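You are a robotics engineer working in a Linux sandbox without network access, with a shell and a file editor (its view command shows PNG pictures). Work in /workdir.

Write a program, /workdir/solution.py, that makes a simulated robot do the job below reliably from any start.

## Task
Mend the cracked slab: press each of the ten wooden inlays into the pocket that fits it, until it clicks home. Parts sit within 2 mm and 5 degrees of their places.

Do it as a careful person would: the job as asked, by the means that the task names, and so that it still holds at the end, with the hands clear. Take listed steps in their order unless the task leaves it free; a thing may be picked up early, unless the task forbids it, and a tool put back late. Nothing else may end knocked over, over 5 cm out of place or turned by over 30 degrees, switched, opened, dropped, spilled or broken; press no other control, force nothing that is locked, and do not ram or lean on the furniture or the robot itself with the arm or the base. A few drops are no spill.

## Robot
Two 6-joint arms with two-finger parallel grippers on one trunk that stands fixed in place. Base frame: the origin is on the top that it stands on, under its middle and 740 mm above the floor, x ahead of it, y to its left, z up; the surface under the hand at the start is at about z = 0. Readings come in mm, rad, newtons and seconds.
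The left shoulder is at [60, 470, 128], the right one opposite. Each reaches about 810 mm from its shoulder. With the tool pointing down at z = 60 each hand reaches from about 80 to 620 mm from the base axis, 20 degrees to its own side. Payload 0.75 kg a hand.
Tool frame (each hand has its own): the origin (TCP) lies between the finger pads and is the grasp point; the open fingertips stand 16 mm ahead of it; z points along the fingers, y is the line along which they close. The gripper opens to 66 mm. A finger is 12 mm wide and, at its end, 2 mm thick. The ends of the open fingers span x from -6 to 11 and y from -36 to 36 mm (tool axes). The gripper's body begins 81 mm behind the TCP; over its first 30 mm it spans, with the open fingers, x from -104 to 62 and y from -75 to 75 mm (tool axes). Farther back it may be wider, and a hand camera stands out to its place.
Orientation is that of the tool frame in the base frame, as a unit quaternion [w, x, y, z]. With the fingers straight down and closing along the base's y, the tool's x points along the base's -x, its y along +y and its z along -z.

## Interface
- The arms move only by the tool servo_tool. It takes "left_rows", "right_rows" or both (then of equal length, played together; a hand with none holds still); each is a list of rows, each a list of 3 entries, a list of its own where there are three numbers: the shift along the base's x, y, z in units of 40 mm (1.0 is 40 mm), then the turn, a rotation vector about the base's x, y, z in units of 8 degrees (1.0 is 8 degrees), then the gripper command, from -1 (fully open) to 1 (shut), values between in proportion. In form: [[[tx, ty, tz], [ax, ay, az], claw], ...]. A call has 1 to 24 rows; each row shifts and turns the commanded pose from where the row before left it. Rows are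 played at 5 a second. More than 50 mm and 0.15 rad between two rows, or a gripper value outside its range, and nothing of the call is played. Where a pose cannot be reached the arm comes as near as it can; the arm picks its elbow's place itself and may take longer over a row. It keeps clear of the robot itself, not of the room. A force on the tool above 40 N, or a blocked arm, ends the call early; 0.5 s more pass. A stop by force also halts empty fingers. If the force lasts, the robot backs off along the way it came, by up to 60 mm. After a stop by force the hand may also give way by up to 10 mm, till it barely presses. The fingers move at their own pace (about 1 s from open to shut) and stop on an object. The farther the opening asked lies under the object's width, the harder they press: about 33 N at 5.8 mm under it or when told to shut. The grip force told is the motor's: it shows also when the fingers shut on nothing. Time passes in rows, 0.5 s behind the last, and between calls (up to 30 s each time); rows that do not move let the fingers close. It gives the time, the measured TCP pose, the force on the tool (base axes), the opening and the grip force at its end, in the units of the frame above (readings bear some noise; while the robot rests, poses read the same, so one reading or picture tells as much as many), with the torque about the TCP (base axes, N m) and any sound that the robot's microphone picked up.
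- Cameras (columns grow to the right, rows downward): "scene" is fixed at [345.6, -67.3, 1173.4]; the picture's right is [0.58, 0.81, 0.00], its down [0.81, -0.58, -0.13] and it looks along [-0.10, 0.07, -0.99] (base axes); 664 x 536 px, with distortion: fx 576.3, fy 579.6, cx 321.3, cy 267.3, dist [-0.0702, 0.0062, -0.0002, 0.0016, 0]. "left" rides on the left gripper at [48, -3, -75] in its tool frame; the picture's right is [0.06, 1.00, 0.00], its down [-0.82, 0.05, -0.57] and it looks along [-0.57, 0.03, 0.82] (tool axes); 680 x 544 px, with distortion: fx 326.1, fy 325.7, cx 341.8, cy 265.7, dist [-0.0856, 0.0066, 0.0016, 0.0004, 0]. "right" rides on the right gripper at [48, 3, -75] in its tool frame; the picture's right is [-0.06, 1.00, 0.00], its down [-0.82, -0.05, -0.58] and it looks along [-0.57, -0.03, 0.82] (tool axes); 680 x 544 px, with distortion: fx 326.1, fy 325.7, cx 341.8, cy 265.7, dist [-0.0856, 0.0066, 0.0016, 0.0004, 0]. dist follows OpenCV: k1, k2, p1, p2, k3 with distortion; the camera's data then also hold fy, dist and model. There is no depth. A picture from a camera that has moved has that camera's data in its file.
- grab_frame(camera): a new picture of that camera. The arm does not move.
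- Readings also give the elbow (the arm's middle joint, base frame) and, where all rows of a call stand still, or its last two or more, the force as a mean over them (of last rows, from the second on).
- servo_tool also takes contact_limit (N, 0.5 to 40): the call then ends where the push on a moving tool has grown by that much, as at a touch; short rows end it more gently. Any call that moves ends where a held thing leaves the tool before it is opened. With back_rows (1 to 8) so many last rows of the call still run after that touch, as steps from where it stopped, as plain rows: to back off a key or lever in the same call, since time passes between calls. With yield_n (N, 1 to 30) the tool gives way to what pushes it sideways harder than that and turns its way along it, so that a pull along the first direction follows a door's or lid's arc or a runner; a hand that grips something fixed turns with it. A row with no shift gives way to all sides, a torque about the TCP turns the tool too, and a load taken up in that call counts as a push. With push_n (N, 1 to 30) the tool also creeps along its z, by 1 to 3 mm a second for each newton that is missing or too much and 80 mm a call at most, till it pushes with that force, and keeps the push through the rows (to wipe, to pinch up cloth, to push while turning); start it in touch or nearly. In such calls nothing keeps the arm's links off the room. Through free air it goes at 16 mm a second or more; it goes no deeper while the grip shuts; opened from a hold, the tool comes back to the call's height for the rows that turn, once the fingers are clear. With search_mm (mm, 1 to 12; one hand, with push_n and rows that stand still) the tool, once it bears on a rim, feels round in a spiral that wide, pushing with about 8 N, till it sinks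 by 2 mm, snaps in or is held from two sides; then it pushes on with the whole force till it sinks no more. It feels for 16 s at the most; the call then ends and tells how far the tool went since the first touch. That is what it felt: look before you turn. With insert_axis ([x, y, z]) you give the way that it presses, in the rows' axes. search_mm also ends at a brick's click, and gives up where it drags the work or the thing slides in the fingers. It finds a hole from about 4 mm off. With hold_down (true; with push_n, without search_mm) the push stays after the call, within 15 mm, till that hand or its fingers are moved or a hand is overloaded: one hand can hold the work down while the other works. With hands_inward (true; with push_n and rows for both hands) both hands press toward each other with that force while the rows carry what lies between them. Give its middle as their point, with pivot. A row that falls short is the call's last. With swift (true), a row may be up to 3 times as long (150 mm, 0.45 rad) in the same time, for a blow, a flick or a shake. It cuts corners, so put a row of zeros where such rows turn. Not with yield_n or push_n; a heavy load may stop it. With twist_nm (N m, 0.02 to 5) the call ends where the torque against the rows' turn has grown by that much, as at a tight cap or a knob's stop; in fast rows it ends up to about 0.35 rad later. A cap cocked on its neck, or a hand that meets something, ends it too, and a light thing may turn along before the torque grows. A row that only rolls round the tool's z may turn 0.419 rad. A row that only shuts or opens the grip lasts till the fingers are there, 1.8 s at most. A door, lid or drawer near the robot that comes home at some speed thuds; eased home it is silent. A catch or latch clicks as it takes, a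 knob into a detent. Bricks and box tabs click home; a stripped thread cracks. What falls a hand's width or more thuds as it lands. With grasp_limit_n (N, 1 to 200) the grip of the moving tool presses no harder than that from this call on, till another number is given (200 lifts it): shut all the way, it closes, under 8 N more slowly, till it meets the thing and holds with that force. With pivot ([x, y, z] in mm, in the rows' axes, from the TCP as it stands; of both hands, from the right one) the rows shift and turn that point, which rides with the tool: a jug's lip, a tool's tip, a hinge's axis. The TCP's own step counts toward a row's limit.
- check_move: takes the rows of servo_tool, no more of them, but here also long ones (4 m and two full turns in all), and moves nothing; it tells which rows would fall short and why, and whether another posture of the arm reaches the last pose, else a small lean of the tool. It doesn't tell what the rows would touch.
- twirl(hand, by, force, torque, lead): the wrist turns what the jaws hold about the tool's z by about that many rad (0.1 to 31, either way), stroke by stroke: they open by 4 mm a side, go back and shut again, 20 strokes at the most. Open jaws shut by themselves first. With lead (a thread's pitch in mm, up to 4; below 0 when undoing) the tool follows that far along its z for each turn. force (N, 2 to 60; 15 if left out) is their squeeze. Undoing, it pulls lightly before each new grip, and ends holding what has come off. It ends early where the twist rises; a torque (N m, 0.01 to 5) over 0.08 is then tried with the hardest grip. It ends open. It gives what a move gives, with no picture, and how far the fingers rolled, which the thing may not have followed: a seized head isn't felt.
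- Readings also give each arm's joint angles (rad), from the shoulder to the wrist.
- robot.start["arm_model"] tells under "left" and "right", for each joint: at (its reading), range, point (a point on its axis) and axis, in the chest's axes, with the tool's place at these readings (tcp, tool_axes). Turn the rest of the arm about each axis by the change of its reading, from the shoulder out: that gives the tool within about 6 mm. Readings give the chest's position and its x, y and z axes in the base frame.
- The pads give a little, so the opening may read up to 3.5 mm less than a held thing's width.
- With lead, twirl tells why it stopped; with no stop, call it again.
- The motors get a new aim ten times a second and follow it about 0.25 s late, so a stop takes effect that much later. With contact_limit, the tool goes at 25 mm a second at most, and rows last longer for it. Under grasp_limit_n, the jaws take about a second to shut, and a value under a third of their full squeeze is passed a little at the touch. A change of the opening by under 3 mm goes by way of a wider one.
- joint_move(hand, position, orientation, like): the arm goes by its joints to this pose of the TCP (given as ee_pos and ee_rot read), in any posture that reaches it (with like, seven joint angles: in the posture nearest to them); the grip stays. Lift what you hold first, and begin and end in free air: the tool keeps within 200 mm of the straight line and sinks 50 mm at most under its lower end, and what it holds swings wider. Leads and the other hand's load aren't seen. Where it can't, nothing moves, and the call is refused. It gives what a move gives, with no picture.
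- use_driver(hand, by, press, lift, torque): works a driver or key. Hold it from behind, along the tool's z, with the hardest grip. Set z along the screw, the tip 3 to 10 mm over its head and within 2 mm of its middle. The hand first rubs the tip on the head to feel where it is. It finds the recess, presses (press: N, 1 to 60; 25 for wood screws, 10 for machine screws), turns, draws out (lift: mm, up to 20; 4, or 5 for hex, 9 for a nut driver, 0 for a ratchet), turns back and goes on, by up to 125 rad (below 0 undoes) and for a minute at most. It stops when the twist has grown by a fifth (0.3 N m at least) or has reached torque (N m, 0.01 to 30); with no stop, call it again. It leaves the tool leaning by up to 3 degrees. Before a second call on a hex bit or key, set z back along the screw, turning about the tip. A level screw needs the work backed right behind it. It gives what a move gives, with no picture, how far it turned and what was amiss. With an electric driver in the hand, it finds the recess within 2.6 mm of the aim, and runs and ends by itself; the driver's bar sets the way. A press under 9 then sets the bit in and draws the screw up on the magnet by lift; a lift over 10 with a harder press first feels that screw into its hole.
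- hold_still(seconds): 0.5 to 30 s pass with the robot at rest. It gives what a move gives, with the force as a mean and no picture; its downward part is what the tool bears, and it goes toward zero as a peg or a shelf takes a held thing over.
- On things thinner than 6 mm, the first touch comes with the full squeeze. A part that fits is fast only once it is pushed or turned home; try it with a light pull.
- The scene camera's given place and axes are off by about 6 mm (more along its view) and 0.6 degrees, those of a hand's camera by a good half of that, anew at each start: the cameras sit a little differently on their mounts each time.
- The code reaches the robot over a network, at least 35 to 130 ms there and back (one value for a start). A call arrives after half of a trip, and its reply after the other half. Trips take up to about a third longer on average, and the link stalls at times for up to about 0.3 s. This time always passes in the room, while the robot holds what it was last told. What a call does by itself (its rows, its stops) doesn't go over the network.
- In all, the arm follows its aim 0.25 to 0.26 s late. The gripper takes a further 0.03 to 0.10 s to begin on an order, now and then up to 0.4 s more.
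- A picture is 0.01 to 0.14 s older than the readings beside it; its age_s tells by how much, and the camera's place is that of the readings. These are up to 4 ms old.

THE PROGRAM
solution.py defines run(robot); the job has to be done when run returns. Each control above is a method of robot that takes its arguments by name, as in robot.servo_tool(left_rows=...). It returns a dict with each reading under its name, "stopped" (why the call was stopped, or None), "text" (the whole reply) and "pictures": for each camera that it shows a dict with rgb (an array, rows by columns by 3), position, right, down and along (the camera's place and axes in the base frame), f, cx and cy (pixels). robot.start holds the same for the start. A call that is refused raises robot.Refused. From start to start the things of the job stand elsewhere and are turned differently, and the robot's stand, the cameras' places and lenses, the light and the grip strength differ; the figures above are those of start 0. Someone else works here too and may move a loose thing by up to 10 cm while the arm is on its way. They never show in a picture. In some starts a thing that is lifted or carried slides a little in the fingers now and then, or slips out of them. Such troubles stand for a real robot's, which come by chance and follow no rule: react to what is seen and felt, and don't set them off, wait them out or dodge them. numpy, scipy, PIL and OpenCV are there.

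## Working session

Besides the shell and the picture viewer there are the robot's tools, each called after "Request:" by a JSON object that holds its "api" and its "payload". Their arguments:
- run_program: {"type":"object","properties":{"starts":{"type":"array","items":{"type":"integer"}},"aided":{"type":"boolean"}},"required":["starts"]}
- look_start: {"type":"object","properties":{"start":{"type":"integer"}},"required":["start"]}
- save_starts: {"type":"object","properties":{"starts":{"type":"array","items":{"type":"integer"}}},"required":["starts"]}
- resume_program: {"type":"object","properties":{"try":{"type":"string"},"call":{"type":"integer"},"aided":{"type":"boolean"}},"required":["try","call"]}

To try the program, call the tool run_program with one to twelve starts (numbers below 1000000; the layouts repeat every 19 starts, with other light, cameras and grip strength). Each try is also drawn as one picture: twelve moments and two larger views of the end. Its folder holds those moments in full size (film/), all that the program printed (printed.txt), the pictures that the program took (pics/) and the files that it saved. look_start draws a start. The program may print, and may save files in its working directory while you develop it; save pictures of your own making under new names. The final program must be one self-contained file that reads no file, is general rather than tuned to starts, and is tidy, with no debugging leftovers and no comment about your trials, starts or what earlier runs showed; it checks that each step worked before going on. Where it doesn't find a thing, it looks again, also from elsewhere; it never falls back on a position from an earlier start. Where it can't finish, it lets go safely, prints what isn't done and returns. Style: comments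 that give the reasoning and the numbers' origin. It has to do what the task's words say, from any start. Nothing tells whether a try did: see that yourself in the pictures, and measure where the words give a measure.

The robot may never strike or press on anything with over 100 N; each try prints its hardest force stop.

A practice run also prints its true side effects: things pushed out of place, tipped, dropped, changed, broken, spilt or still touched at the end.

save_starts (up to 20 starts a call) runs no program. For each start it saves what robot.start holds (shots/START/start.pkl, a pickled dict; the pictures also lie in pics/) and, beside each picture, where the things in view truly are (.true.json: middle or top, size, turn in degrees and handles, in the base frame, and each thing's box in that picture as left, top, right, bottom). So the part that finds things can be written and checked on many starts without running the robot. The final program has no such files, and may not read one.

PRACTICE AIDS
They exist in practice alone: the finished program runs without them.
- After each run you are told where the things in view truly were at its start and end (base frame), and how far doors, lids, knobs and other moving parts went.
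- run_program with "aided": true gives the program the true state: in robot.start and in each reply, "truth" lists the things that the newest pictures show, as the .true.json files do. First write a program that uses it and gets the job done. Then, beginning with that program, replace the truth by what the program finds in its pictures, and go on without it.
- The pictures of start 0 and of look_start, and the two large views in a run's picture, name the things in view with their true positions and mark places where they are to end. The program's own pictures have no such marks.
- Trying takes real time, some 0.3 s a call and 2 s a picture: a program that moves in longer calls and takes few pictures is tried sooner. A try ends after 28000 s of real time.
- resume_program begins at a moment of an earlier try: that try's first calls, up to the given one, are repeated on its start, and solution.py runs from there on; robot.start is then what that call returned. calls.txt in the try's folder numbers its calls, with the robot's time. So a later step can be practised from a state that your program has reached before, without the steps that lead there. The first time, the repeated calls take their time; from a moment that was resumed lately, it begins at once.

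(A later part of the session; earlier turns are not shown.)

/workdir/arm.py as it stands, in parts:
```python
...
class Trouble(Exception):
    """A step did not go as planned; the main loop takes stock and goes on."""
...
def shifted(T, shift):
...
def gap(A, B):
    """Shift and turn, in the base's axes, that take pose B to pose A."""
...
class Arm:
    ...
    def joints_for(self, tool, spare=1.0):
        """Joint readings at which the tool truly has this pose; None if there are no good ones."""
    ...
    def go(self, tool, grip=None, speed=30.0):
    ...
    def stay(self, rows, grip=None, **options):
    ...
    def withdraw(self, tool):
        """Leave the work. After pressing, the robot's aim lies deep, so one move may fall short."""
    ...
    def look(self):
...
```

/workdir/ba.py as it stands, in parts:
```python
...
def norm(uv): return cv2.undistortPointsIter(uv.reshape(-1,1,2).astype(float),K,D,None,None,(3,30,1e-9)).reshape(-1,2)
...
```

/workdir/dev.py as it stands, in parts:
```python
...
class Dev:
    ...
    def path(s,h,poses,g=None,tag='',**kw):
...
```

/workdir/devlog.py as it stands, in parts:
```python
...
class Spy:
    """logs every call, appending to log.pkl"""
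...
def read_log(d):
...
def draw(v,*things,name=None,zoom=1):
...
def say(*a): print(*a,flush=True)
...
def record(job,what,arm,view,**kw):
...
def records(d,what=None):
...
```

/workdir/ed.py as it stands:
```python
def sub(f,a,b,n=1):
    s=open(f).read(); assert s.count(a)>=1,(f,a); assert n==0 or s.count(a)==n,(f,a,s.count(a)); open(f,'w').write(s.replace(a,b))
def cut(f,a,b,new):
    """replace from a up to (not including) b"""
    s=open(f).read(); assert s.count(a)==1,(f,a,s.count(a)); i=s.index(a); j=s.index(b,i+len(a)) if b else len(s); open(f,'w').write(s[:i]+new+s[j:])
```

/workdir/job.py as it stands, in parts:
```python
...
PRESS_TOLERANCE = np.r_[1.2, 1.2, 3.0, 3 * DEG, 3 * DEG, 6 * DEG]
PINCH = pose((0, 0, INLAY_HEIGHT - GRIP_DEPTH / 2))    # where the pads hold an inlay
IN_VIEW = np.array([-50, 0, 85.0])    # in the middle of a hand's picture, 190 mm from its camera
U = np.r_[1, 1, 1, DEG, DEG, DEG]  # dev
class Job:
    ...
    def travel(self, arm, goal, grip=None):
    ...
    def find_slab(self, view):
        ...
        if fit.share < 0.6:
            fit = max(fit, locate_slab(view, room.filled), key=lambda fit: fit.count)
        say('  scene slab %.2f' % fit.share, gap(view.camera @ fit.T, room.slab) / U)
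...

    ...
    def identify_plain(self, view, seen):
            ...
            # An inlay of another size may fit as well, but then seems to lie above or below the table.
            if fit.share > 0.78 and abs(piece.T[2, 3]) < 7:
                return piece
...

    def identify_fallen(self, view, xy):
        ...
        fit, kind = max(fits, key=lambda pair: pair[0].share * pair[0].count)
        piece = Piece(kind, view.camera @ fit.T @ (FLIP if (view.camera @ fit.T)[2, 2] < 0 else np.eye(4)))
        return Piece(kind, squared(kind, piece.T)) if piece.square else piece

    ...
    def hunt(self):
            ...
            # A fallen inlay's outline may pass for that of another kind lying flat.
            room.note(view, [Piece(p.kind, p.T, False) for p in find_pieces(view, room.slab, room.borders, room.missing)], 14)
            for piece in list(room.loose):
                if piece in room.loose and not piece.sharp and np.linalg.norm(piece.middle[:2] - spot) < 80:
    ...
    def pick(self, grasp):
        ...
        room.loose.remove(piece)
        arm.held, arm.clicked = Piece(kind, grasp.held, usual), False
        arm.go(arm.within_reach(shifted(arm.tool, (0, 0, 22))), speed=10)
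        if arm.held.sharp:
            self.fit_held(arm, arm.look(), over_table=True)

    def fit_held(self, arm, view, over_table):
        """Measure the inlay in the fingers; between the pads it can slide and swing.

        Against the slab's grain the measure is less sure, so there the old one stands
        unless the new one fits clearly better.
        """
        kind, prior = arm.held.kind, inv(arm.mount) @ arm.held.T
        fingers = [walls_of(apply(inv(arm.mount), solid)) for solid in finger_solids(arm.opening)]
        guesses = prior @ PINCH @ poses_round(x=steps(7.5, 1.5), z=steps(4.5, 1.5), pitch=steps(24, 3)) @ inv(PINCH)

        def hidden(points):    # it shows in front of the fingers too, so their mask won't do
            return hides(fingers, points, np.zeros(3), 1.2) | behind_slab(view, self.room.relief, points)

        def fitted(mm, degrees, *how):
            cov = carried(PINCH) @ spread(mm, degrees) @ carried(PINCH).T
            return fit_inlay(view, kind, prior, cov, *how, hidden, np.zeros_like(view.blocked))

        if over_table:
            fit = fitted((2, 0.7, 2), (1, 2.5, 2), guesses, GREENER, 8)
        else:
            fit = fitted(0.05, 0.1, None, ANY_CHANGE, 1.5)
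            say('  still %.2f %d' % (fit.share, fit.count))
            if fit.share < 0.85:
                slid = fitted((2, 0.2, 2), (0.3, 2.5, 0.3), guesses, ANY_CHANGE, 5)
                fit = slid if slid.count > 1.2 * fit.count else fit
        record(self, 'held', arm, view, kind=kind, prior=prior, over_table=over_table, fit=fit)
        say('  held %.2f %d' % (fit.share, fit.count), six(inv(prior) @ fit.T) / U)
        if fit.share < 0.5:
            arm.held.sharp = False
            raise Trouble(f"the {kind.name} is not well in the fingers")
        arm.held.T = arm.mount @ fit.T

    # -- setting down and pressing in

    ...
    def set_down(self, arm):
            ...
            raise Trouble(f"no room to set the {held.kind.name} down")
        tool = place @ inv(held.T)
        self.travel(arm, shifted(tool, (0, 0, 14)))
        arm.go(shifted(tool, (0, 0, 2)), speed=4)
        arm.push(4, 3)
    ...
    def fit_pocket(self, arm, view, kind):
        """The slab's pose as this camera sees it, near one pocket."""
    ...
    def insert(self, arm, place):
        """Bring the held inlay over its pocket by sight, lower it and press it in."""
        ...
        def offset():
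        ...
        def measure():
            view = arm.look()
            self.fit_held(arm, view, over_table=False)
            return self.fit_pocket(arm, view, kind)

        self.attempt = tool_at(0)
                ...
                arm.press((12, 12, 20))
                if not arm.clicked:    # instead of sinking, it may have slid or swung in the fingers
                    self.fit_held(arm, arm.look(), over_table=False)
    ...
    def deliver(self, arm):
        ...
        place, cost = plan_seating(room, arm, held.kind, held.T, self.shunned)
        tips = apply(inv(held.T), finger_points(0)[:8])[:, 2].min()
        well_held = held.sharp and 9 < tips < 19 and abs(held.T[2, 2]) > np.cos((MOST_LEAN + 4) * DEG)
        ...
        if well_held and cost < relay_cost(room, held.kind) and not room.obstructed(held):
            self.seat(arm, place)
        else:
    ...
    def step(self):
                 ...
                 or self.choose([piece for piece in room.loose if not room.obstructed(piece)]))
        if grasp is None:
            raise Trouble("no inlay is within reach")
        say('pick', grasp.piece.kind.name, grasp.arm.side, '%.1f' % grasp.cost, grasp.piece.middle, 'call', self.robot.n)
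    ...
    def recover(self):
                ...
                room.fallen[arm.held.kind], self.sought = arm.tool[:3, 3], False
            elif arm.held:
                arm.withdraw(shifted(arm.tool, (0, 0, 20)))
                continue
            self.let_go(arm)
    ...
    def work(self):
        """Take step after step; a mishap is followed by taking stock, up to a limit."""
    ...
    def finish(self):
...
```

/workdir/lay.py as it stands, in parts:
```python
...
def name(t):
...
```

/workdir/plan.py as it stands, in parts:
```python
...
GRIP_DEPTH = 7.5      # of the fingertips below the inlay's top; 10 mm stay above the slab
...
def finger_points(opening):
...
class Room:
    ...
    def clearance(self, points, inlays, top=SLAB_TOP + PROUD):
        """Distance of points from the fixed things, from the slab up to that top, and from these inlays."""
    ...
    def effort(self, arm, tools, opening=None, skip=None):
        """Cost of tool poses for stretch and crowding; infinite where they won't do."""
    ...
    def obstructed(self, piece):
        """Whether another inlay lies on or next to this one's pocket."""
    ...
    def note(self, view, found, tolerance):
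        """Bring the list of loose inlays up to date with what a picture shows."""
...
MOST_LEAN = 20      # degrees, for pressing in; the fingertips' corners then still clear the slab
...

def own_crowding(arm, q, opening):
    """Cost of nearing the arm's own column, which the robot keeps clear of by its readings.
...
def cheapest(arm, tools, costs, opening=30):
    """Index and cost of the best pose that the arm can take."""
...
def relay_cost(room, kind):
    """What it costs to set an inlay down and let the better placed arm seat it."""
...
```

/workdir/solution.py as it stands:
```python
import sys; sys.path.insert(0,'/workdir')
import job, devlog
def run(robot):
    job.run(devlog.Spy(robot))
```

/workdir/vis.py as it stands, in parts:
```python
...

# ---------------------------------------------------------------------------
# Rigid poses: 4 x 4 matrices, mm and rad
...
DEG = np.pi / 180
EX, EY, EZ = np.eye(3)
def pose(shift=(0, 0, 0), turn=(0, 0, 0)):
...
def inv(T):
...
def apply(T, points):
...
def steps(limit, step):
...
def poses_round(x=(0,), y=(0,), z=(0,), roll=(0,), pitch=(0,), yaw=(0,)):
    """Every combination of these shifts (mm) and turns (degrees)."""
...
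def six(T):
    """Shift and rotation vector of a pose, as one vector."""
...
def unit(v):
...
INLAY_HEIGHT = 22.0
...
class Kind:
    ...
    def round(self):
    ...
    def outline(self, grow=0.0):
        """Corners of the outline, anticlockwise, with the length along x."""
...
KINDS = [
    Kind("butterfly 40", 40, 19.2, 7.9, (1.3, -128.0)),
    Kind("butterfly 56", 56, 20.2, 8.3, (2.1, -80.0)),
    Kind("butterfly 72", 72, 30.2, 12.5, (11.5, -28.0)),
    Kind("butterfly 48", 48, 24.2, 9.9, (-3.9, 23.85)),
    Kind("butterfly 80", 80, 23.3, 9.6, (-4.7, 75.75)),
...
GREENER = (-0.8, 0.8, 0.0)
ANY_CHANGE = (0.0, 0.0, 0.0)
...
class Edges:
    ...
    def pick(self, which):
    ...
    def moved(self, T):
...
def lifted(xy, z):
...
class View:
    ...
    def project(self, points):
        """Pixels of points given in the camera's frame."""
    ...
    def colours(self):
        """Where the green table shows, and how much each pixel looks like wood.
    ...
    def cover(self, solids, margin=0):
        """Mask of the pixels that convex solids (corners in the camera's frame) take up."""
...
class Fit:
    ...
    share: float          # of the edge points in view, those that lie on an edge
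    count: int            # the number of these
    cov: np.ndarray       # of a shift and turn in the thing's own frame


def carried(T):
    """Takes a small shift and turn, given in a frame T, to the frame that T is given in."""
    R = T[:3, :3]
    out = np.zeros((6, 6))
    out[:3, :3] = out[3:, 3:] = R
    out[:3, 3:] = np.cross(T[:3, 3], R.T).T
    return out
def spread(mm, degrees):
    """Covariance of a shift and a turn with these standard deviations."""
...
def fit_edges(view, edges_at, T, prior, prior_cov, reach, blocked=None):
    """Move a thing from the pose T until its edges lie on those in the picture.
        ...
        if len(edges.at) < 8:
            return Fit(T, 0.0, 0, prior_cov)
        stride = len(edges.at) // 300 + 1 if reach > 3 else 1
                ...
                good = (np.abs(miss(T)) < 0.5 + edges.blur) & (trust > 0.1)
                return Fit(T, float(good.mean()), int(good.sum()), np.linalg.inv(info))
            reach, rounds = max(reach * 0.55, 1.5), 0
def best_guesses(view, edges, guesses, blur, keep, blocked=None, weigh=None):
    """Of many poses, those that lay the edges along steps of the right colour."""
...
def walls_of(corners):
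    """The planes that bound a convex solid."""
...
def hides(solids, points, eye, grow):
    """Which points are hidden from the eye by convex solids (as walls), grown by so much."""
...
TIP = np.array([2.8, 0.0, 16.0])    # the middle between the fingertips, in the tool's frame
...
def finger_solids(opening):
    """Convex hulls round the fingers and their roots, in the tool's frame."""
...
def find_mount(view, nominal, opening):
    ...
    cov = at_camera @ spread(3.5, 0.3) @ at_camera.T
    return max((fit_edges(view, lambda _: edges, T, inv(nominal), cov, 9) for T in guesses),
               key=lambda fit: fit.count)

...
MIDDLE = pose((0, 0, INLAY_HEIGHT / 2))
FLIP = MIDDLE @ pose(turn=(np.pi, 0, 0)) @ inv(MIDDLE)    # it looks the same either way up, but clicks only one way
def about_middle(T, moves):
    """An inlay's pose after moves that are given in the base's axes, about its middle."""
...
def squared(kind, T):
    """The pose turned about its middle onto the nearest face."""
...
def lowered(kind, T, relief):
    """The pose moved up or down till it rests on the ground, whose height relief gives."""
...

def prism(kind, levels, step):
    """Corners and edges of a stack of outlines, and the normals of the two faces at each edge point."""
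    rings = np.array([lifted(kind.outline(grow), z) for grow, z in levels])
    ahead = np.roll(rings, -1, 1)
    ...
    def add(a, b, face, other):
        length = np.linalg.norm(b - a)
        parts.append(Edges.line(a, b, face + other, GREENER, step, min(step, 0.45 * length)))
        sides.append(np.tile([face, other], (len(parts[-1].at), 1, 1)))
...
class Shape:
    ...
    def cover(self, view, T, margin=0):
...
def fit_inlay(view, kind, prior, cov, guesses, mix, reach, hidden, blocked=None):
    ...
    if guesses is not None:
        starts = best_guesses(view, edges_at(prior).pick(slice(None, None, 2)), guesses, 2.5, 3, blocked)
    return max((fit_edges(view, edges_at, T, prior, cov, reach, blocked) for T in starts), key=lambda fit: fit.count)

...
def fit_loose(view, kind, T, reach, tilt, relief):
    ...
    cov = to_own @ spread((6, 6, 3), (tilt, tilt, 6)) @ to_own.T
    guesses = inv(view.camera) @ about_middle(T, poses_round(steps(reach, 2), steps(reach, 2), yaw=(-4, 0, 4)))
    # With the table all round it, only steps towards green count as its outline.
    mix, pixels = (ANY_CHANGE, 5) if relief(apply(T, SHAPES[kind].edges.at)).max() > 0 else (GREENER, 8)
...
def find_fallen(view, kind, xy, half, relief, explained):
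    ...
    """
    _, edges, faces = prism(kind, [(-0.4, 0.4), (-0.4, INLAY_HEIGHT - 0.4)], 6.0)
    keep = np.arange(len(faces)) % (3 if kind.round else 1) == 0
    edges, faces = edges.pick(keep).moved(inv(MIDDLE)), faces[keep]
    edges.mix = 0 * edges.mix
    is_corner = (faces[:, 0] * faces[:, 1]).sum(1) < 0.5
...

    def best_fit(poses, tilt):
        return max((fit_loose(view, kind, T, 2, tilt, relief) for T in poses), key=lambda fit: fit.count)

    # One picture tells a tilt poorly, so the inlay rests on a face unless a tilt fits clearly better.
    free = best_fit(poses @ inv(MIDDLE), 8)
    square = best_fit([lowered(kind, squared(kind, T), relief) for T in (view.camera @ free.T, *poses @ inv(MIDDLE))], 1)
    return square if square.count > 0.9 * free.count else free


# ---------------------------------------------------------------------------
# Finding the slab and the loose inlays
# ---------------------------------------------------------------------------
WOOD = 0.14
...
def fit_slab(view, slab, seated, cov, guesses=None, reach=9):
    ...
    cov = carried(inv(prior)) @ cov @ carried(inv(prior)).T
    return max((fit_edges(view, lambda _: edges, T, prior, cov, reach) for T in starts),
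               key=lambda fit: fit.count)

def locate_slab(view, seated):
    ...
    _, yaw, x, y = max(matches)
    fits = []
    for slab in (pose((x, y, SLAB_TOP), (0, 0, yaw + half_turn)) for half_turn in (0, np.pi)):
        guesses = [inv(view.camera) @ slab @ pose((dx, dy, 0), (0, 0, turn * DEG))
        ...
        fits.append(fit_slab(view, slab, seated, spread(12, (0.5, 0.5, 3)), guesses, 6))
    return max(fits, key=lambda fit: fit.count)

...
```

```bash
cd /workdir && cat > e2.py <<'EOF'
from ed import *
f='vis.py'
sub(f,'''def prism(kind, levels, step):''','''def prism(kind, levels, step, every=1):''')
sub(f,"lifted(kind.outline(grow), z) for grow, z in levels","lifted(kind.outline(grow)[::every], z) for grow, z in levels")
sub(f,"step, min(step, 0.45 * length)))","step, min(step, length / 4)))")
cut(f,'''    _, edges, faces = prism(kind, [(-0.4, 0.4)''','''    edges.mix = 0 * edges.mix''','''    _, edges, faces = prism(kind, [(-0.4, 0.4), (-0.4, INLAY_HEIGHT - 0.4)], 5.0, 4 if kind.round else 1)
    edges = edges.moved(inv(MIDDLE))
''')
sub(f,'''        starts = best_guesses(view, edges_at(prior).pick(slice(None, None, 2)), guesses, 2.5, 3, blocked)
    return max((fit_edges(view, edges_at, T, prior, cov, reach, blocked) for T in starts), key=lambda fit: fit.count)''',
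'''        starts += list(best_guesses(view, edges_at(prior).pick(slice(None, None, 2)), guesses, 2.5, 3, blocked))
    return best_fit(fit_edges(view, edges_at, T, prior, cov, reach, blocked) for T in starts)''')
sub(f,'''    count: int            # the number of these
    cov: np.ndarray       # of a shift and turn in the thing's own frame
''','''    count: int            # the number of these

    @property
    def merit(self):
        return self.share * self.count


def best_fit(fits):
    return max(fits, key=lambda fit: fit.merit)
''')
sub(f,"return Fit(T, 0.0, 0, prior_cov)","return Fit(T, 0.0, 0)")
sub(f,"int(good.sum()), np.linalg.inv(info))","int(good.sum()))")
sub(f,'''    return max((fit_edges(view, lambda _: edges, T, inv(nominal), cov, 9) for T in guesses),
               key=lambda fit: fit.count)''','''    return best_fit(fit_edges(view, lambda _: edges, T, inv(nominal), cov, 9) for T in guesses)''')
sub(f,'''    return max((fit_edges(view, lambda _: edges, T, prior, cov, reach) for T in starts),
               key=lambda fit: fit.count)''','''    return best_fit(fit_edges(view, lambda _: edges, T, prior, cov, reach) for T in starts)''')
sub(f,"    return max(fits, key=lambda fit: fit.count)","    return best_fit(fits)")
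cut(f,'''    def best_fit(poses, tilt):''','''# ------''','''    # One picture tells a tilt poorly, so the inlay rests on a face unless a tilt fits clearly better.
    poses = poses @ inv(MIDDLE)
    free = best_fit(fit_loose(view, kind, T, 0, 8, relief) for T in poses)
    square = best_fit(fit_loose(view, kind, lowered(kind, squared(kind, T), relief), 0, 1, relief)
                      for T in (view.camera @ free.T, *poses))
    return square if square.merit > 0.8 * free.merit else free


''')
sub(f,'''    guesses = inv(view.camera) @ about_middle(T, poses_round(steps(reach, 2), steps(reach, 2), yaw=(-4, 0, 4)))
''','''    nearby = poses_round(steps(reach, 2), steps(reach, 2), yaw=(-4, 0, 4))
    guesses = inv(view.camera) @ about_middle(T, nearby) if reach else None
''')
f='job.py'
sub(f,"max(fit, locate_slab(view, room.filled), key=lambda fit: fit.count)","best_fit([fit, locate_slab(view, room.filled)])")
sub(f,"fit.share > 0.78 and abs","fit.share > 0.7 and abs")
cut(f,'''        fits = []
        for kind in list(room.fallen) or''','''        piece = Piece(kind, view.camera @ fit.T @ (FLIP''','''        unknown = [kind for kind in room.missing if all(kind != piece.kind for piece in known)]
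        fits = []
        for kind in [*room.fallen, *(kind for kind in unknown if kind not in room.fallen)]:
            fit = find_fallen(view, kind, xy, 14 + kind.length / 4, room.relief, explained)
            # Where the table shows, no inlay is.
            green = view.colours[0][SHAPES[kind].cover(view, fit.T) > 0].mean() if fit.count else 1
            say('  identify', kind.name, '%.2f %d green %.2f' % (fit.share, fit.count, green), six(view.camera @ fit.T @ MIDDLE) / U)
            if fit.share > 0.6 and fit.count > 50 and green < 0.1:
                fits.append((fit, kind))
                if fit.share > 0.8 or kind in room.fallen:
                    break
        record(self, 'identify', self.busy, view, xy=xy, fits=fits, loose=room.loose, filled=room.filled, fallen=dict(room.fallen))
        if not fits:
            return None
        fit, kind = max(fits, key=lambda pair: pair[0].merit)
''')
sub(f,'''            room.note(view, [Piece(p.kind, p.T, False) for p in find_pieces(view, room.slab, room.borders, room.missing)], 14)
''','''            found = find_pieces(view, room.slab, room.borders, room.missing)
            room.note(view, [Piece(p.kind, p.T, False) for p in found if np.linalg.norm(p.middle[:2] - spot) < 130], 14)
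''')
sub(f,'''        if arm.held.sharp:
            self.fit_held(arm, arm.look(), over_table=True)
''','''        arm.held.sharp = usual and self.fit_held(arm, arm.look(), over_table=True)
''')
sub(f,"Piece(kind, grasp.held, usual), False","Piece(kind, grasp.held), False")
cut(f,'''    def fit_held(self''','''    # -- setting down and pressing in''','''    def fit_held(self, arm, view, over_table):
        """Measure the inlay in the fingers, where it can slide and swing; False if it can't be made out.

        Against the slab's grain and pockets a measure is less sure, so there the old one
        stands unless a new one fits very well.
        """
        kind, prior = arm.held.kind, inv(arm.mount) @ arm.held.T
        fingers = [walls_of(apply(inv(arm.mount), solid)) for solid in finger_solids(arm.opening)]
        pads = inv(arm.held.T) @ pose(TIP - EZ * GRIP_DEPTH / 2)
        guesses = prior @ pads @ poses_round(x=steps(7.5, 1.5), z=steps(4.5, 1.5), pitch=steps(24, 3)) @ inv(pads)

        def hidden(points):    # it shows in front of the fingers too, so their mask won't do
            return hides(fingers, points, np.zeros(3), 1.2) | behind_slab(view, self.room.relief, points)

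        def fitted(mm, degrees, *how):
            cov = carried(pads) @ spread(mm, degrees) @ carried(pads).T
            return fit_inlay(view, kind, prior, cov, *how, hidden, np.zeros_like(view.blocked))

        if over_table:
            fit = fitted((2, 0.7, 2), (1, 2.5, 2), guesses, GREENER, 8)
        else:
            fit = fitted(0.05, 0.1, None, ANY_CHANGE, 1.5)
            say('  still %.2f %d' % (fit.share, fit.count))
            if fit.share < 0.85:
                slid = fitted((2, 0.2, 2), (0.3, 2.5, 0.3), guesses, ANY_CHANGE, 5)
                fit = slid if slid.share > 0.85 and slid.count > 1.2 * fit.count else fit
        record(self, 'held', arm, view, kind=kind, prior=prior, over_table=over_table, fit=fit, filled=self.room.filled)
        say('  held %.2f %d' % (fit.share, fit.count), six(inv(prior) @ fit.T) / U)
        if fit.share > 0.62:
            arm.held.T = arm.mount @ fit.T
        return fit.share > 0.62

''')
sub(f,'''PINCH = pose((0, 0, INLAY_HEIGHT - GRIP_DEPTH / 2))    # where the pads hold an inlay
''','')
cut(f,'''        tool = place @ inv(held.T)
        self.travel(arm, shifted(tool, (0, 0, 14)))''','''        arm.go(shifted(tool, (0, 0, 2)), speed=4)''','''        planned = place @ inv(held.T)
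        self.travel(arm, shifted(planned, (0, 0, 18)))
        self.fit_held(arm, arm.look(), over_table=True)
        tool = place @ inv(held.T)
        if np.linalg.norm(gap(tool, planned)[3:]) > 10 * DEG:
            raise Trouble(f"the {held.kind.name} has swung in the fingers")
''')
sub(f,'''            self.fit_held(arm, view, over_table=False)
            return self.fit_pocket(arm, view, kind)
''','''            if not (self.fit_held(arm, view, over_table=False) and well_held(arm.held)):
                raise Trouble(f"the {kind.name} has slid in the fingers")
            return self.fit_pocket(arm, view, kind)
''')
cut(f,'''                if not arm.clicked:    # instead of sinking''','''                break
''','''                # Instead of sinking, it may have slid or swung in the fingers.
                if arm.clicked or (self.fit_held(arm, arm.look(), over_table=False)
                                   and offset()[2] < -7 and np.linalg.norm(offset()[3:5]) < 5 * DEG):
                    return
                say('  no click', offset() / U)
''')
cut(f,'''        tips = apply(inv(held.T), finger_points(0)[:8])''','''            self.seat(arm, place)''','''        say('deliver', held.kind.name, '%.1f' % cost, apply(inv(held.T), finger_points(0)[:8])[:, 2].min().round(1))
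        if well_held(held) and cost < relay_cost(room, held.kind) and not room.obstructed(held):
''')
sub(f,'''        if grasp is None:
            raise Trouble("no inlay is within reach")''','''        if grasp is None:    # perhaps what was seen is no inlay: find them anew
            room.loose = [piece for piece in room.loose if not piece.plain]
            raise Trouble("no inlay is within reach")''')
sub(f,'''            elif arm.held:
                arm.withdraw(shifted(arm.tool, (0, 0, 20)))
''','''            elif arm.held:    # it will be set down and grasped anew
                arm.held.sharp = False
                arm.withdraw(shifted(arm.tool, (0, 0, 20)))
''')
f='plan.py'
sub(f,'''def own_crowding(''','''def well_held(held):
    """Whether a grip will do for pressing in: at least 4 mm deep, but leaving most of the pocket's depth free."""
    tips = apply(inv(held.T), finger_points(0)[:8])[:, 2].min()
    return held.sharp and 9 < tips < INLAY_HEIGHT - 4 and -held.T[2, 2] > np.cos((MOST_LEAN + 4) * DEG)


def own_crowding(''')
EOF
python e2.py && cat > t9.py <<'EOF'
from devlog import *
from job import *
import sys,types
d='runs/022_start106'
KN={k.name:k for k in KINDS}
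for r in records(d,['identify']):
    v=r['view']; room=Room([]); room.slab=r['slab']; room.seated=r['filled']
    k=KN['round 16']
    if r['n']>330: continue
    t=time.time(); fit=find_fallen(v,k,r['xy'],14+k.length/4,room.relief,v.blocked)
    green=v.colours[0][SHAPES[k].cover(v,fit.T)>0].mean()
    print(r['n'],'%.2f %d %.2f'%(fit.share,fit.count,green),(v.camera@fit.T@MIDDLE)[:3,3],(v.camera@fit.T)[:3,2]*10,'%.1fs'%(time.time()-t))
EOF
python t9.py
```

```text
83 0.96 144 0.00 [ 310.8 -452.3    6. ] [ 7.6 -6.5  0.2] 1.2s
94 0.94 141 0.01 [ 312.6 -453.6    5.1] [ 7.7 -6.4 -0.3] 1.1s
241 1.00 146 0.00 [ 310.9 -453.3    6.5] [ 7.6 -6.5  0. ] 1.1s
251 0.99 147 0.00 [ 311.3 -453.3    6.5] [ 7.6 -6.5  0. ] 1.1s
258 1.00 148 0.00 [ 310.5 -453.9    6.6] [ 7.6 -6.4  0. ] 1.1s
266 0.99 147 0.01 [ 310.6 -452.3    7.2] [ 7.6 -6.5 -0. ] 1.1s
275 1.00 146 0.00 [ 310.2 -453.9    6.6] [ 7.6 -6.5 -0. ] 1.1s
282 1.00 148 0.00 [ 310.9 -453.8    6.4] [ 7.7 -6.4 -0. ] 1.1s
289 1.00 148 0.01 [ 311.1 -452.8    7. ] [ 7.6 -6.5 -0. ] 1.1s
297 0.98 145 0.04 [ 309.3 -452.9    5.7] [ 7.7 -6.4  0.2] 1.0s
305 0.97 146 0.00 [ 309.7 -454.4    5.3] [ 7.6 -6.5 -0.2] 1.1s
312 0.97 145 0.00 [ 311.6 -452.2    5. ] [ 7.6 -6.4  0. ] 1.0s
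319 0.95 142 0.01 [ 311.6 -453.9    6.8] [ 7.6 -6.4 -0.2] 1.1s
```

```bash
cd /workdir && sed -i 's/z=steps(4.5, 1.5), pitch=steps(24, 3))/z=steps(4.5, 1.5), pitch=steps(36, 3))/' job.py && cat > th2.py <<'EOF'
"""rerun in-hand fits"""
from devlog import *
import job as J
from job import *
import sys,types
J.say=lambda *a:None
for d in sys.argv[1:]:
  d='runs/'+d; t=time.time(); cnt=0
  for r in records(d,['held']):
    j=Job.__new__(Job); j.room=Room([]); j.room.slab=r['slab']; j.room.seated=r.get('filled',r['seated'])
    out={}; J.record=lambda *a,**k: out.update(k)
    arm=types.SimpleNamespace(mount=r['mount'],opening=r['opening'],held=Piece(r['kind'],r['mount']@r['prior']))
    ok=j.fit_held(arm,r['view'],r['over_table']); cnt+=1
    diff=six(inv(r['fit'].T)@out['fit'].T)/U
    if not ok or np.abs(diff).max()>0.7: print(d,r['n'],r['kind'].name,r['over_table'],ok,'%.2f>%.2f'%(r['fit'].share,out['fit'].share),'old',six(inv(r['prior'])@r['fit'].T)/U,'new',six(inv(r['prior'])@out['fit'].T)/U)
  print(cnt,'%.1f s each'%((time.time()-t)/cnt))
EOF
python th2.py 022_start106 022_start107 022_start109
cat > clumsy.py <<'EOF'
"""practice only: lets go of some inlays on the way, to exercise the recovery"""
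import sys; sys.path.insert(0,'/workdir')
from job import *
import devlog
class Clumsy(Job):
    def deliver(self, arm):
        k=arm.held.kind; rnd=self.rnd; room=self.room
        if k not in self.to_drop or not arm.held.sharp: return super().deliver(arm)
        self.to_drop.remove(k)
        for _ in range(200):
            how=rnd.choice(['slab','edge','table'],p=[.5,.25,.25])
            x={'slab':rnd.uniform(-70,70),'edge':rnd.choice([-1,1])*rnd.uniform(88,108),'table':rnd.uniform(-200,200)}[how]
            p=apply(room.slab,(x,rnd.uniform(-330,330) if how=='table' else rnd.uniform(-200,200),0))
            if how=='table' and room.clearance(np.r_[p[:2],0],[])<20: continue
            lean=rnd.choice([0,1])*rnd.uniform(-1,1,2)*28*DEG
            T=pose((*p[:2],room.cruise+rnd.uniform(0,12)+k.length/2*abs(lean[1])),(0,0,rnd.uniform(-3,3)))@pose(turn=(*lean,0))
            tool=T@inv(arm.held.T); v=np.r_[unit(rnd.normal(size=2))*25,0]
            if all(room.effort(arm,t[None])[0]<3 and arm.joints_for(t) is not None and cheapest(arm,t[None],[0])[1]<1 for t in (shifted(tool,-v),shifted(tool,2*v))): break
        self.travel(arm,shifted(tool,-v))
        held,arm.held=arm.held,None
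        arm.go(shifted(tool,2*v),grip=arm.opening+14,speed=25); arm.stay(1,grip=0); arm.held=held
        say('DROP',k.name,how,p,lean/DEG)
        raise Trouble('dropped on purpose')
def run(robot,n=4):
    job=Clumsy(devlog.Spy(robot)); job.rnd=np.random.default_rng(int(abs(robot.start['left_ee_pos'][0])*1000+abs(robot.start['right_ee_pos'][1])*10))
    job.to_drop=[KINDS[i] for i in job.rnd.choice(10,n,replace=False)]
    job.work(); job.finish()
EOF
cat > clumsy_solution.py <<'EOF'
import sys; sys.path.insert(0,'/workdir')
import clumsy
def run(robot):
    clumsy.run(robot)
EOF
cp clumsy_solution.py solution.py; python -c "import clumsy"
```

```text
runs/022_start106 55 round 16 False True 0.58>1.00 old [-6.9  0.2 -9.5  0.2  5.3 -0. ] new [-1.  -0.1  0.7 -0.2  0.2  0. ]
runs/022_start106 57 round 16 False False 0.78>0.26 old [-0.9 -0.8 -9.9 -0.4 -4.6 -0. ] new [-0. -0.  0. -0.  0.  0.]
runs/022_start106 69 round 16 False False 0.67>0.21 old [ 5.9 -0.1  2.5  0.   0.3  0. ] new [ 0. -0. -0. -0. -0.  0.]
runs/022_start106 197 butterfly 80 False True 0.99>0.91 old [-2.   0.6 -5.5 -0.   1.3  0.1] new [-3.8  0.1 -2.1  0.   5.4  0.2]
runs/022_start106 209 butterfly 80 False True 0.93>0.98 old [-2.6 -0.6  5.5 -0.2 11.1  0.5] new [-2.1 -0.7  7.5 -0.3  8.2  0.4]
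runs/022_start106 480 round 30 True True 1.00>1.00 old [-0.9  0.   1.9  0.1  4.  -0. ] new [ 0.6 -0.   1.2  0.  -0.3  0. ]
42 0.1 s each
39 0.1 s each
runs/022_start109 318 round 16 False False 1.00>0.50 old [ 1.4 -0.1  3.3 -0.  -0.8  0. ] new [ 0.  0.  0. -0.  0.  0.]
runs/022_start109 327 round 16 False True 0.85>0.97 old [-0.  -0.   0.  -0.   0.1  0. ] new [-0.6  0.2  0.3  0.4  1.5  0. ]
runs/022_start109 329 round 16 False True 0.81>0.97 old [-0.  -0.   0.  -0.   0.1  0. ] new [-0.6  0.3  0.5  0.5  1.4  0. ]
38 0.1 s each
```

```bash
cd /workdir && cat > th3.py <<'EOF'
"""rerun in-hand fits over the table, against the truth"""
from devlog import *
import job as J
from job import *
import sys,types
J.say=lambda *a:None
def true_of(L,n,kind):
    for t in L[n].get('truth') or []:
        if 'inlay' in t['name'] and abs(max(t['size'][:2])-kind.length)<1.5 and (t['name'][0]==kind.name[0]): return t
rows=[]
for d in sys.argv[1:]:
  d='runs/'+d; L={n:r for n,name,kw,r in read_log(d)}
  for r in records(d,['held']):
    if not r['over_table']: continue
    j=Job.__new__(Job); j.room=Room([]); j.room.slab=r['slab']; j.room.seated=r.get('filled',r['seated'])
    out={}; J.record=lambda *a,**k: out.update(k)
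    arm=types.SimpleNamespace(mount=r['mount'],opening=r['opening'],held=Piece(r['kind'],r['mount']@r['prior']))
    ok=j.fit_held(arm,r['view'],True); t=true_of(L,r['n'],r['kind'])
    T=r['view'].camera@out['fit'].T; P=r['view'].camera@r['prior']; til=lambda T:np.degrees(np.arccos(T[2,2].clip(-1,1)))
    if t: rows.append((r['kind'].name,r['n'],out['fit'].share,(T@MIDDLE)[2,3]-t['centre'][2],(P@MIDDLE)[2,3]-t['centre'][2],til(T),til(P),t['tilt']))
for r in sorted(rows): print('%s %d %.2f dz fit %.1f prior %.1f | tilt fit %.1f prior %.1f true %d'%r)
EOF
python th3.py 022_start106 022_start107 022_start109
```

```text
butterfly 40 100 0.98 dz fit -3.8 prior -7.9 | tilt fit 0.5 prior 0.4 true 1
butterfly 40 206 0.97 dz fit 0.1 prior -0.2 | tilt fit 1.2 prior 0.3 true 1
butterfly 40 221 1.00 dz fit 1.0 prior -0.5 | tilt fit 1.9 prior 0.9 true 1
butterfly 48 168 1.00 dz fit 0.7 prior 1.3 | tilt fit 0.8 prior 0.5 true 0
butterfly 48 185 1.00 dz fit -0.8 prior -1.7 | tilt fit 1.4 prior 0.7 true 1
butterfly 48 275 0.98 dz fit 0.7 prior 1.2 | tilt fit 0.4 prior 0.2 true 0
butterfly 48 295 0.98 dz fit 2.3 prior 2.2 | tilt fit 0.7 prior 0.2 true 0
butterfly 48 551 1.00 dz fit 0.9 prior -0.2 | tilt fit 0.3 prior 0.9 true 1
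butterfly 56 122 1.00 dz fit 0.9 prior -0.7 | tilt fit 0.8 prior 0.2 true 1
butterfly 56 172 0.98 dz fit -0.1 prior -1.8 | tilt fit 0.4 prior 0.3 true 1
butterfly 56 189 0.98 dz fit 0.1 prior -1.1 | tilt fit 0.4 prior 0.9 true 0
butterfly 64 29 0.80 dz fit -0.2 prior 0.2 | tilt fit 1.1 prior 0.3 true 0
butterfly 64 80 1.00 dz fit 1.6 prior 1.9 | tilt fit 1.8 prior 0.6 true 1
butterfly 64 169 0.98 dz fit -0.5 prior -0.7 | tilt fit 0.9 prior 0.2 true 0
butterfly 72 55 0.99 dz fit 1.0 prior 0.7 | tilt fit 0.6 prior 0.5 true 0
butterfly 72 80 1.00 dz fit -1.1 prior -0.4 | tilt fit 0.8 prior 0.3 true 1
butterfly 80 30 0.87 dz fit 1.7 prior 0.5 | tilt fit 1.0 prior 0.8 true 1
butterfly 80 53 0.97 dz fit -1.5 prior -2.7 | tilt fit 0.9 prior 0.3 true 0
butterfly 80 194 1.00 dz fit -0.2 prior -1.1 | tilt fit 0.4 prior 1.1 true 1
butterfly 88 241 1.00 dz fit -1.3 prior -1.5 | tilt fit 0.6 prior 0.7 true 0
butterfly 88 258 1.00 dz fit -0.9 prior -0.1 | tilt fit 1.4 prior 0.4 true 1
butterfly 88 318 0.98 dz fit -0.6 prior -1.1 | tilt fit 0.7 prior 0.8 true 1
butterfly 88 335 1.00 dz fit 1.3 prior -0.2 | tilt fit 1.3 prior 0.4 true 1
round 16 52 1.00 dz fit -0.2 prior -0.4 | tilt fit 1.0 prior 0.2 true 0
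round 16 280 0.99 dz fit -5.2 prior -2.7 | tilt fit 4.8 prior 0.6 true 1
round 16 302 1.00 dz fit -1.0 prior -2.7 | tilt fit 1.8 prior 0.1 true 2
round 16 340 0.99 dz fit -2.5 prior -0.6 | tilt fit 4.7 prior 0.4 true 179
round 16 362 0.97 dz fit -3.0 prior -0.0 | tilt fit 2.8 prior 0.5 true 1
round 16 378 1.00 dz fit 1.6 prior -0.3 | tilt fit 2.0 prior 0.6 true 1
round 22 29 0.98 dz fit 1.3 prior 0.9 | tilt fit 1.5 prior 0.0 true 1
round 22 101 1.00 dz fit 1.0 prior 0.3 | tilt fit 1.4 prior 0.8 true 0
round 22 152 1.00 dz fit 1.2 prior 0.7 | tilt fit 1.7 prior 0.8 true 1
round 30 146 0.93 dz fit 2.3 prior 2.0 | tilt fit 4.7 prior 1.4 true 1
round 30 211 0.97 dz fit -1.3 prior -1.9 | tilt fit 0.1 prior 0.4 true 1
round 30 252 0.98 dz fit 1.0 prior 0.9 | tilt fit 1.1 prior 0.6 true 0
round 30 452 0.99 dz fit 0.4 prior 1.0 | tilt fit 1.0 prior 0.5 true 0
round 30 480 1.00 dz fit 1.3 prior 0.1 | tilt fit 1.1 prior 0.8 true 1
```

```bash
cd /workdir && cat > e3.py <<'EOF'
from ed import *
f='job.py'
cut(f,'''    def fit_held(self''','''    # -- setting down and pressing in''','''    def fit_held(self, arm, view, mix, slide, swing=0):
        """Measure the inlay in the fingers, where it may have slid (mm) and swung (degrees) by so much.

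        A small swing looks much like a slide, so none is allowed for where precision counts.
        Against the slab's grain and pockets the old measure stands unless a new one fits
        clearly better. The answer is False if the inlay isn't made out within these limits.
        """
        kind, prior = arm.held.kind, inv(arm.mount) @ arm.held.T
        fingers = [walls_of(apply(inv(arm.mount), solid)) for solid in finger_solids(arm.opening)]
        pads = inv(arm.held.T) @ pose(TIP - EZ * GRIP_DEPTH / 2)
        moves = poses_round(x=steps(slide, 1.5), z=steps(slide, 1.5), pitch=steps(swing, 3))
        guesses = prior @ pads @ moves @ inv(pads)

        def hidden(points):    # it shows in front of the fingers too, so their mask won't do
            return hides(fingers, points, np.zeros(3), 1.2) | behind_slab(view, self.room.relief, points)

        def fitted(mm, degrees, guesses, reach):
            cov = carried(pads) @ spread(mm, degrees) @ carried(pads).T
            return fit_inlay(view, kind, prior, cov, guesses, mix, reach, hidden, np.zeros_like(view.blocked))

        pitch = 0.3 + swing / 12
        if mix == GREENER:
            fit = fitted((2, 0.7, 2), (1, pitch, 2), guesses, 6)
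        else:
            fit = fitted(0.05, 0.1, None, 1.5)
            say('  still %.2f %d' % (fit.share, fit.count))
            if fit.share < 0.85:
                slid = fitted((2, 0.2, 2), (0.3, pitch, 0.3), guesses, 4)
                fit = slid if slid.share > 0.82 and slid.count > 1.15 * fit.count else fit
        record(self, 'held', arm, view, kind=kind, prior=prior, mix=mix, slide=slide, swing=swing, over_table=mix == GREENER, fit=fit, filled=self.room.filled)
        say('  held %.2f %d' % (fit.share, fit.count), six(inv(prior) @ fit.T) / U)
        if fit.share < 0.68 or np.linalg.norm((fit.T @ pads - prior @ pads)[:3, 3]) > slide:
            return False
        arm.held.T = arm.mount @ fit.T
        return True

''')
sub(f,"usual and self.fit_held(arm, arm.look(), over_table=True)","usual and self.fit_held(arm, arm.look(), GREENER, slide=5)")
sub(f,"        self.fit_held(arm, arm.look(), over_table=True)","        self.fit_held(arm, arm.look(), GREENER, slide=9, swing=36)")
sub(f,"self.fit_held(arm, view, over_table=False) and well_held","self.fit_held(arm, view, ANY_CHANGE, slide=2) and well_held")
cut(f,'''                # Instead of sinking, it may have slid''','''                say('  no click\'''','''                if arm.clicked:
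                    return
                # Instead of sinking, it may have slid or swung in the fingers.
                # But one that lies upside down can't click, and is judged once let go.
                seen = self.fit_held(arm, arm.look(), ANY_CHANGE, slide=8, swing=24)
                if (seen or kind in self.room.upset) and offset()[2] < -7 and np.linalg.norm(offset()[3:5]) < 5 * DEG:
                    return
''')
EOF
python e3.py && cat > th2.py <<'EOF'
"""rerun in-hand fits, chained"""
from devlog import *
import job as J
from job import *
import sys,types
lines=[]
J.say=lambda *a:lines.append(a[0])
def true_of(L,n,kind):
    for t in L[n].get('truth') or []:
        if 'inlay' in t['name'] and abs(max(t['size'][:2])-kind.length)<1.5 and (t['name'][0]==kind.name[0]): return t
til=lambda T:np.degrees(np.arccos(T[2,2].clip(-1,1)))
for d in sys.argv[1:]:
  d='runs/'+d; L={n:r for n,name,kw,r in read_log(d)}; held=None
  for r in records(d,['held']):
    j=Job.__new__(Job); j.room=Room([]); j.room.slab=r['slab']; j.room.seated=r.get('filled',r['seated'])
    out={}; J.record=lambda *a,**k: out.update(k); lines.clear()
    if r['over_table']: held=Piece(r['kind'],r['mount']@r['prior'])
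    if held is None or held.kind!=r['kind']: continue
    arm=types.SimpleNamespace(mount=r['mount'],opening=r['opening'],held=held)
    ok=j.fit_held(arm,r['view'],*((GREENER,5) if r['over_table'] else (ANY_CHANGE,2))); t=true_of(L,r['n'],r['kind'])
    mv=six(inv(out['prior'])@out['fit'].T)/U
    if not ok or out['fit'].share<0.85 or np.abs(mv).max()>(3 if r['over_table'] else .4): print(d[5:],r['n'],r['kind'].name,ok,*lines,mv,t and 'tilt %.0f true %d'%(til(r['view'].camera@out['fit'].T),t['tilt']))
    if not ok: held=None
EOF
python th2.py $(cd runs; ls -d 020_* 022_*)
```

```text
020_start102 238 butterfly 88 True   still 0.84 136   held 0.84 136 [-0.1 -0.   0.   0.   0.1  0. ] None
020_start102 240 butterfly 88 True   still 0.81 130   held 0.81 130 [-0.  -0.  -0.  -0.   0.1 -0. ] None
020_start102 278 butterfly 40 True   still 0.61 55   held 1.00 92 [-0.8  0.1  0.5  0.2  0.4  0.1] None
020_start102 315 round 30 True   held 0.79 84 [ 0.4 -0.   0.2  0.4 -0.2 -0. ] None
020_start104 109 round 16 True   still 0.74 60   held 0.90 74 [-0.3  0.1  1.6 -0.2 -0.1  0. ] None
020_start104 142 butterfly 88 False   held 0.38 56 [-1.7 -1.3 -3.1 -1.2 -0.5 -1.4] None
020_start104 302 butterfly 64 True   held 0.92 122 [ 0.6 -2.8  0.1 -7.9 -0.2 -0.7] None
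020_start106 149 butterfly 40 True   held 0.83 77 [ 0.7 -0.   1.4 -0.  -0.5  0. ] None
020_start106 194 butterfly 72 True   still 0.50 73   held 0.84 122 [ 1.3  0.  -0.6  0.  -2.   0. ] None
020_start106 196 butterfly 72 True   still 0.83 120   held 0.83 120 [ 0.  -0.   0.   0.  -0.2  0. ] None
020_start106 316 butterfly 48 False   still 0.56 59   held 0.56 59 [-0.2  0.  -0.1 -0.   0.1 -0.1] None
020_start107 29 butterfly 64 False   held 0.59 79 [ 2.3 -1.9 -1.3 -6.1 -0.2  0. ] None
020_start107 59 butterfly 80 True   held 0.74 100 [ 0.2  0.5 -0.1 -0.2 -0.6 -0. ] None
020_start107 61 butterfly 80 True   still 0.76 102   held 0.76 102 [-0.  0. -0.  0. -0.  0.] None
020_start107 63 butterfly 80 True   still 0.79 107   held 0.79 107 [ 0.   0.  -0.   0.  -0.1 -0. ] None
020_start107 232 butterfly 48 True   still 0.68 75   held 0.87 96 [ 1.3  0.1 -0.3  0.2 -0.8 -0. ] None
020_start107 272 butterfly 88 False   still 0.54 57   held 1.00 109 [-0.3  0.  -4.4  0.1 -0.  -0.2] None
020_start107 308 round 16 True   still 0.38 34   held 1.00 87 [ 0.7  0.1  1.2  0.2 -0.4 -0. ] None
020_start109 36 butterfly 80 True   still 0.79 106   held 0.79 106 [ 0.  0.  0.  0. -0.  0.] None
020_start109 114 round 22 True   still 0.51 45   held 0.88 84 [-1.2 -0.1 -0.1 -0.1 -0.4 -0. ] None
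020_start109 136 butterfly 56 True   still 0.70 75   held 0.70 75 [ 0.   0.   0.  -0.   0.  -0.1] None
020_start109 138 butterfly 56 True   still 0.74 79   held 0.84 91 [ 0.1 -0.2  0.3 -0.1  0.  -0.3] None
020_start109 173 round 30 True   still 0.28 28   held 0.97 101 [-1.1  0.2  0.2  0.1 -0.2  0. ] None
020_start109 331 round 16 True   held 0.81 63 [ 1.7 -0.2 -0.9 -0.2 -0.3  0. ] None
020_start109 334 round 16 False   still 0.53 41   held 0.53 41 [-0.1  0.  -0.   0.   0.1  0. ] None
020_start118 130 round 16 True   held 0.82 78 [ 1.1 -0.   0.7 -0.3 -0.1  0. ] None
020_start118 132 round 16 True   still 0.81 77   held 0.81 77 [-0. -0. -0. -0.  0. -0.] None
020_start118 202 round 30 True   held 0.84 87 [ 0.1 -0.1  1.2 -0.2 -0.1  0. ] None
022_start106 55 round 16 True   still 0.52 42   held 0.99 80 [-1.  -0.1  1.1 -0.2 -0.1  0. ] tilt 3 true 2
022_start106 69 round 16 False   still 0.36 18   held 0.36 18 [-0. -0.  0. -0.  0.  0.] tilt 5 true 40
022_start106 172 butterfly 64 True   still 0.66 86   held 0.95 125 [ 0.9  0.2 -0.2  0.3 -1.4 -0.1] tilt 2 true 2
022_start106 197 butterfly 80 True   still 0.70 92   held 0.70 92 [-0.1 -0.  -0.1 -0.  -0.   0.1] tilt 4 true 5
022_start106 199 butterfly 80 True   still 0.57 48   held 0.95 81 [-1.5  0.   0.   0.1  0.3 -0. ] tilt 1 true 4
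022_start106 209 butterfly 80 False   still 0.35 30   held 0.35 30 [-0. -0. -0.  0. -0.  0.] tilt 1 true 9
022_start106 340 round 16 True   held 0.76 71 [ 0.9 -0.1 -0.4 -0.1 -0.1 -0. ] tilt 0 true 179
022_start106 342 round 16 False   still 0.55 51   held 0.55 51 [-0.  -0.1 -0.  -0.   0.  -0. ] tilt 4 true 176
022_start107 31 butterfly 64 True   still 0.52 70   held 0.96 129 [ 0.8 -0.1 -0.2  0.2 -1.1  0.4] tilt 1 true 1
022_start107 55 butterfly 80 True   still 0.83 116   held 0.83 116 [ 0.1  0.  -0.   0.  -0.1  0. ] tilt 0 true 1
022_start107 57 butterfly 80 True   still 0.74 103   held 0.74 103 [ 0. -0. -0.  0. -0.  0.] tilt 0 true 1
022_start107 100 butterfly 40 True   held 0.97 97 [ 1.2  0.1  4.1  0.2 -0.1  0. ] tilt 1 true 1
022_start107 104 butterfly 40 True   still 0.73 72   held 0.92 91 [-0.6 -0.   0.8  0.1  1.1 -0.1] tilt 3 true 4
022_start107 114 butterfly 40 True   still 0.78 77   held 0.78 77 [ 0.1  0.   0.   0.   0.1 -0. ] tilt 1 true 1
022_start107 193 butterfly 56 True   still 0.84 92   held 0.84 92 [ 0.1 -0.  -0.   0.  -0.   0.1] tilt 1 true 1
022_start107 226 round 30 False   still 0.41 24   held 0.41 24 [-0. -0. -0. -0. -0.  0.] tilt 5 true 27
022_start107 362 round 16 True   held 0.78 69 [-0.7 -0.3 -0.9 -0.4 -0.  -0. ] tilt 1 true 1
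022_start107 380 round 16 True   still 0.83 73   held 0.98 85 [ 0.4  0.1 -1.3  0.  -0.3 -0. ] tilt 2 true 2
022_start109 206 butterfly 40 True   held 0.82 80 [-0.4  0.1  0.3  0.8 -0.   0.7] tilt 1 true 1
022_start109 305 round 16 True   still 0.63 50   held 0.84 67 [-0.4  0.   1.6 -0.1 -0.   0. ] tilt 2 true 3
022_start109 318 round 16 False   still 0.02 1   held 0.99 80 [ 0.7  0.1  4.4  0.5 -0.2  0. ] tilt 1 true 1
```

```bash
cd /workdir && cat > th4.py <<'EOF'
"""draw tight in-hand fits: run n run n ..."""
from devlog import *
import job as J
from job import *
import sys,types
J.say=lambda *a:None
ims=[]
for d,n in zip(sys.argv[1::2],sys.argv[2::2]):
  for r in records('runs/'+d,['held']):
    if r['n']!=int(n): continue
    j=Job.__new__(Job); j.room=Room([]); j.room.slab=r['slab']; j.room.seated=r.get('filled',r['seated'])
    out={}; J.record=lambda *a,**k: out.update(k); k=r['kind']; v=r['view']
    arm=types.SimpleNamespace(mount=r['mount'],opening=r['opening'],held=Piece(k,r['mount']@r['prior']))
    j.fit_held(arm,v,*((GREENER,5) if r['over_table'] else (ANY_CHANGE,2)))
    print(d,n,'old %.2f'%r['fit'].share,six(inv(r['prior'])@r['fit'].T)/U,'new %.2f'%out['fit'].share,six(inv(r['prior'])@out['fit'].T)/U)
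    E=lambda T:(T,SHAPES[k].seen_from(inv(T)[:3,3])); z=6 if k.round else 2
    im=draw(v,E(r['fit'].T),E(out['fit'].T),zoom=z); c=(v.project(apply(r['prior'],MIDDLE[:3,3]))*z).astype(int)
    im=np.pad(im,((260,260),(260,260),(0,0))); ims.append(im[c[1]+20:c[1]+540,c[0]:c[0]+520])
while len(ims)%3: ims.append(ims[0]*0)
cv2.imwrite('v/a.png',np.vstack([np.hstack(ims[i:i+3]) for i in range(0,len(ims),3)]))
EOF
python th4.py 022_start107 362 020_start109 331 022_start106 340 020_start104 302 020_start107 29 020_start104 142
```

```text
022_start107 362 old 0.98 [-0.4 -0.3 -3.  -0.3  2.4 -0. ] new 0.78 [-0.7 -0.3 -0.9 -0.4 -0.  -0. ]
020_start109 331 old 0.99 [ 1.4 -0.2  0.8 -0.4 -2.  -0. ] new 0.81 [ 1.7 -0.2 -0.9 -0.2 -0.3  0. ]
022_start106 340 old 1.00 [ 1.3 -0.1 -1.9  0.2  4.7 -0. ] new 0.76 [ 0.9 -0.1 -0.4 -0.1 -0.1 -0. ]
020_start104 302 old 0.93 [ 0.7 -2.7  0.2 -7.9 -0.8 -0.6] new 0.92 [ 0.6 -2.8  0.1 -7.9 -0.2 -0.7]
020_start107 29 old 0.81 [ 2.3  0.2  0.4  0.4 -3.4  0.1] new 0.59 [ 2.3 -1.9 -1.3 -6.1 -0.2  0. ]
020_start104 142 old 1.00 [  7.5   0.1 -13.8  -0.3  -5.   -0.1] new 0.38 [-1.7 -1.3 -3.1 -1.2 -0.5 -1.4]
```

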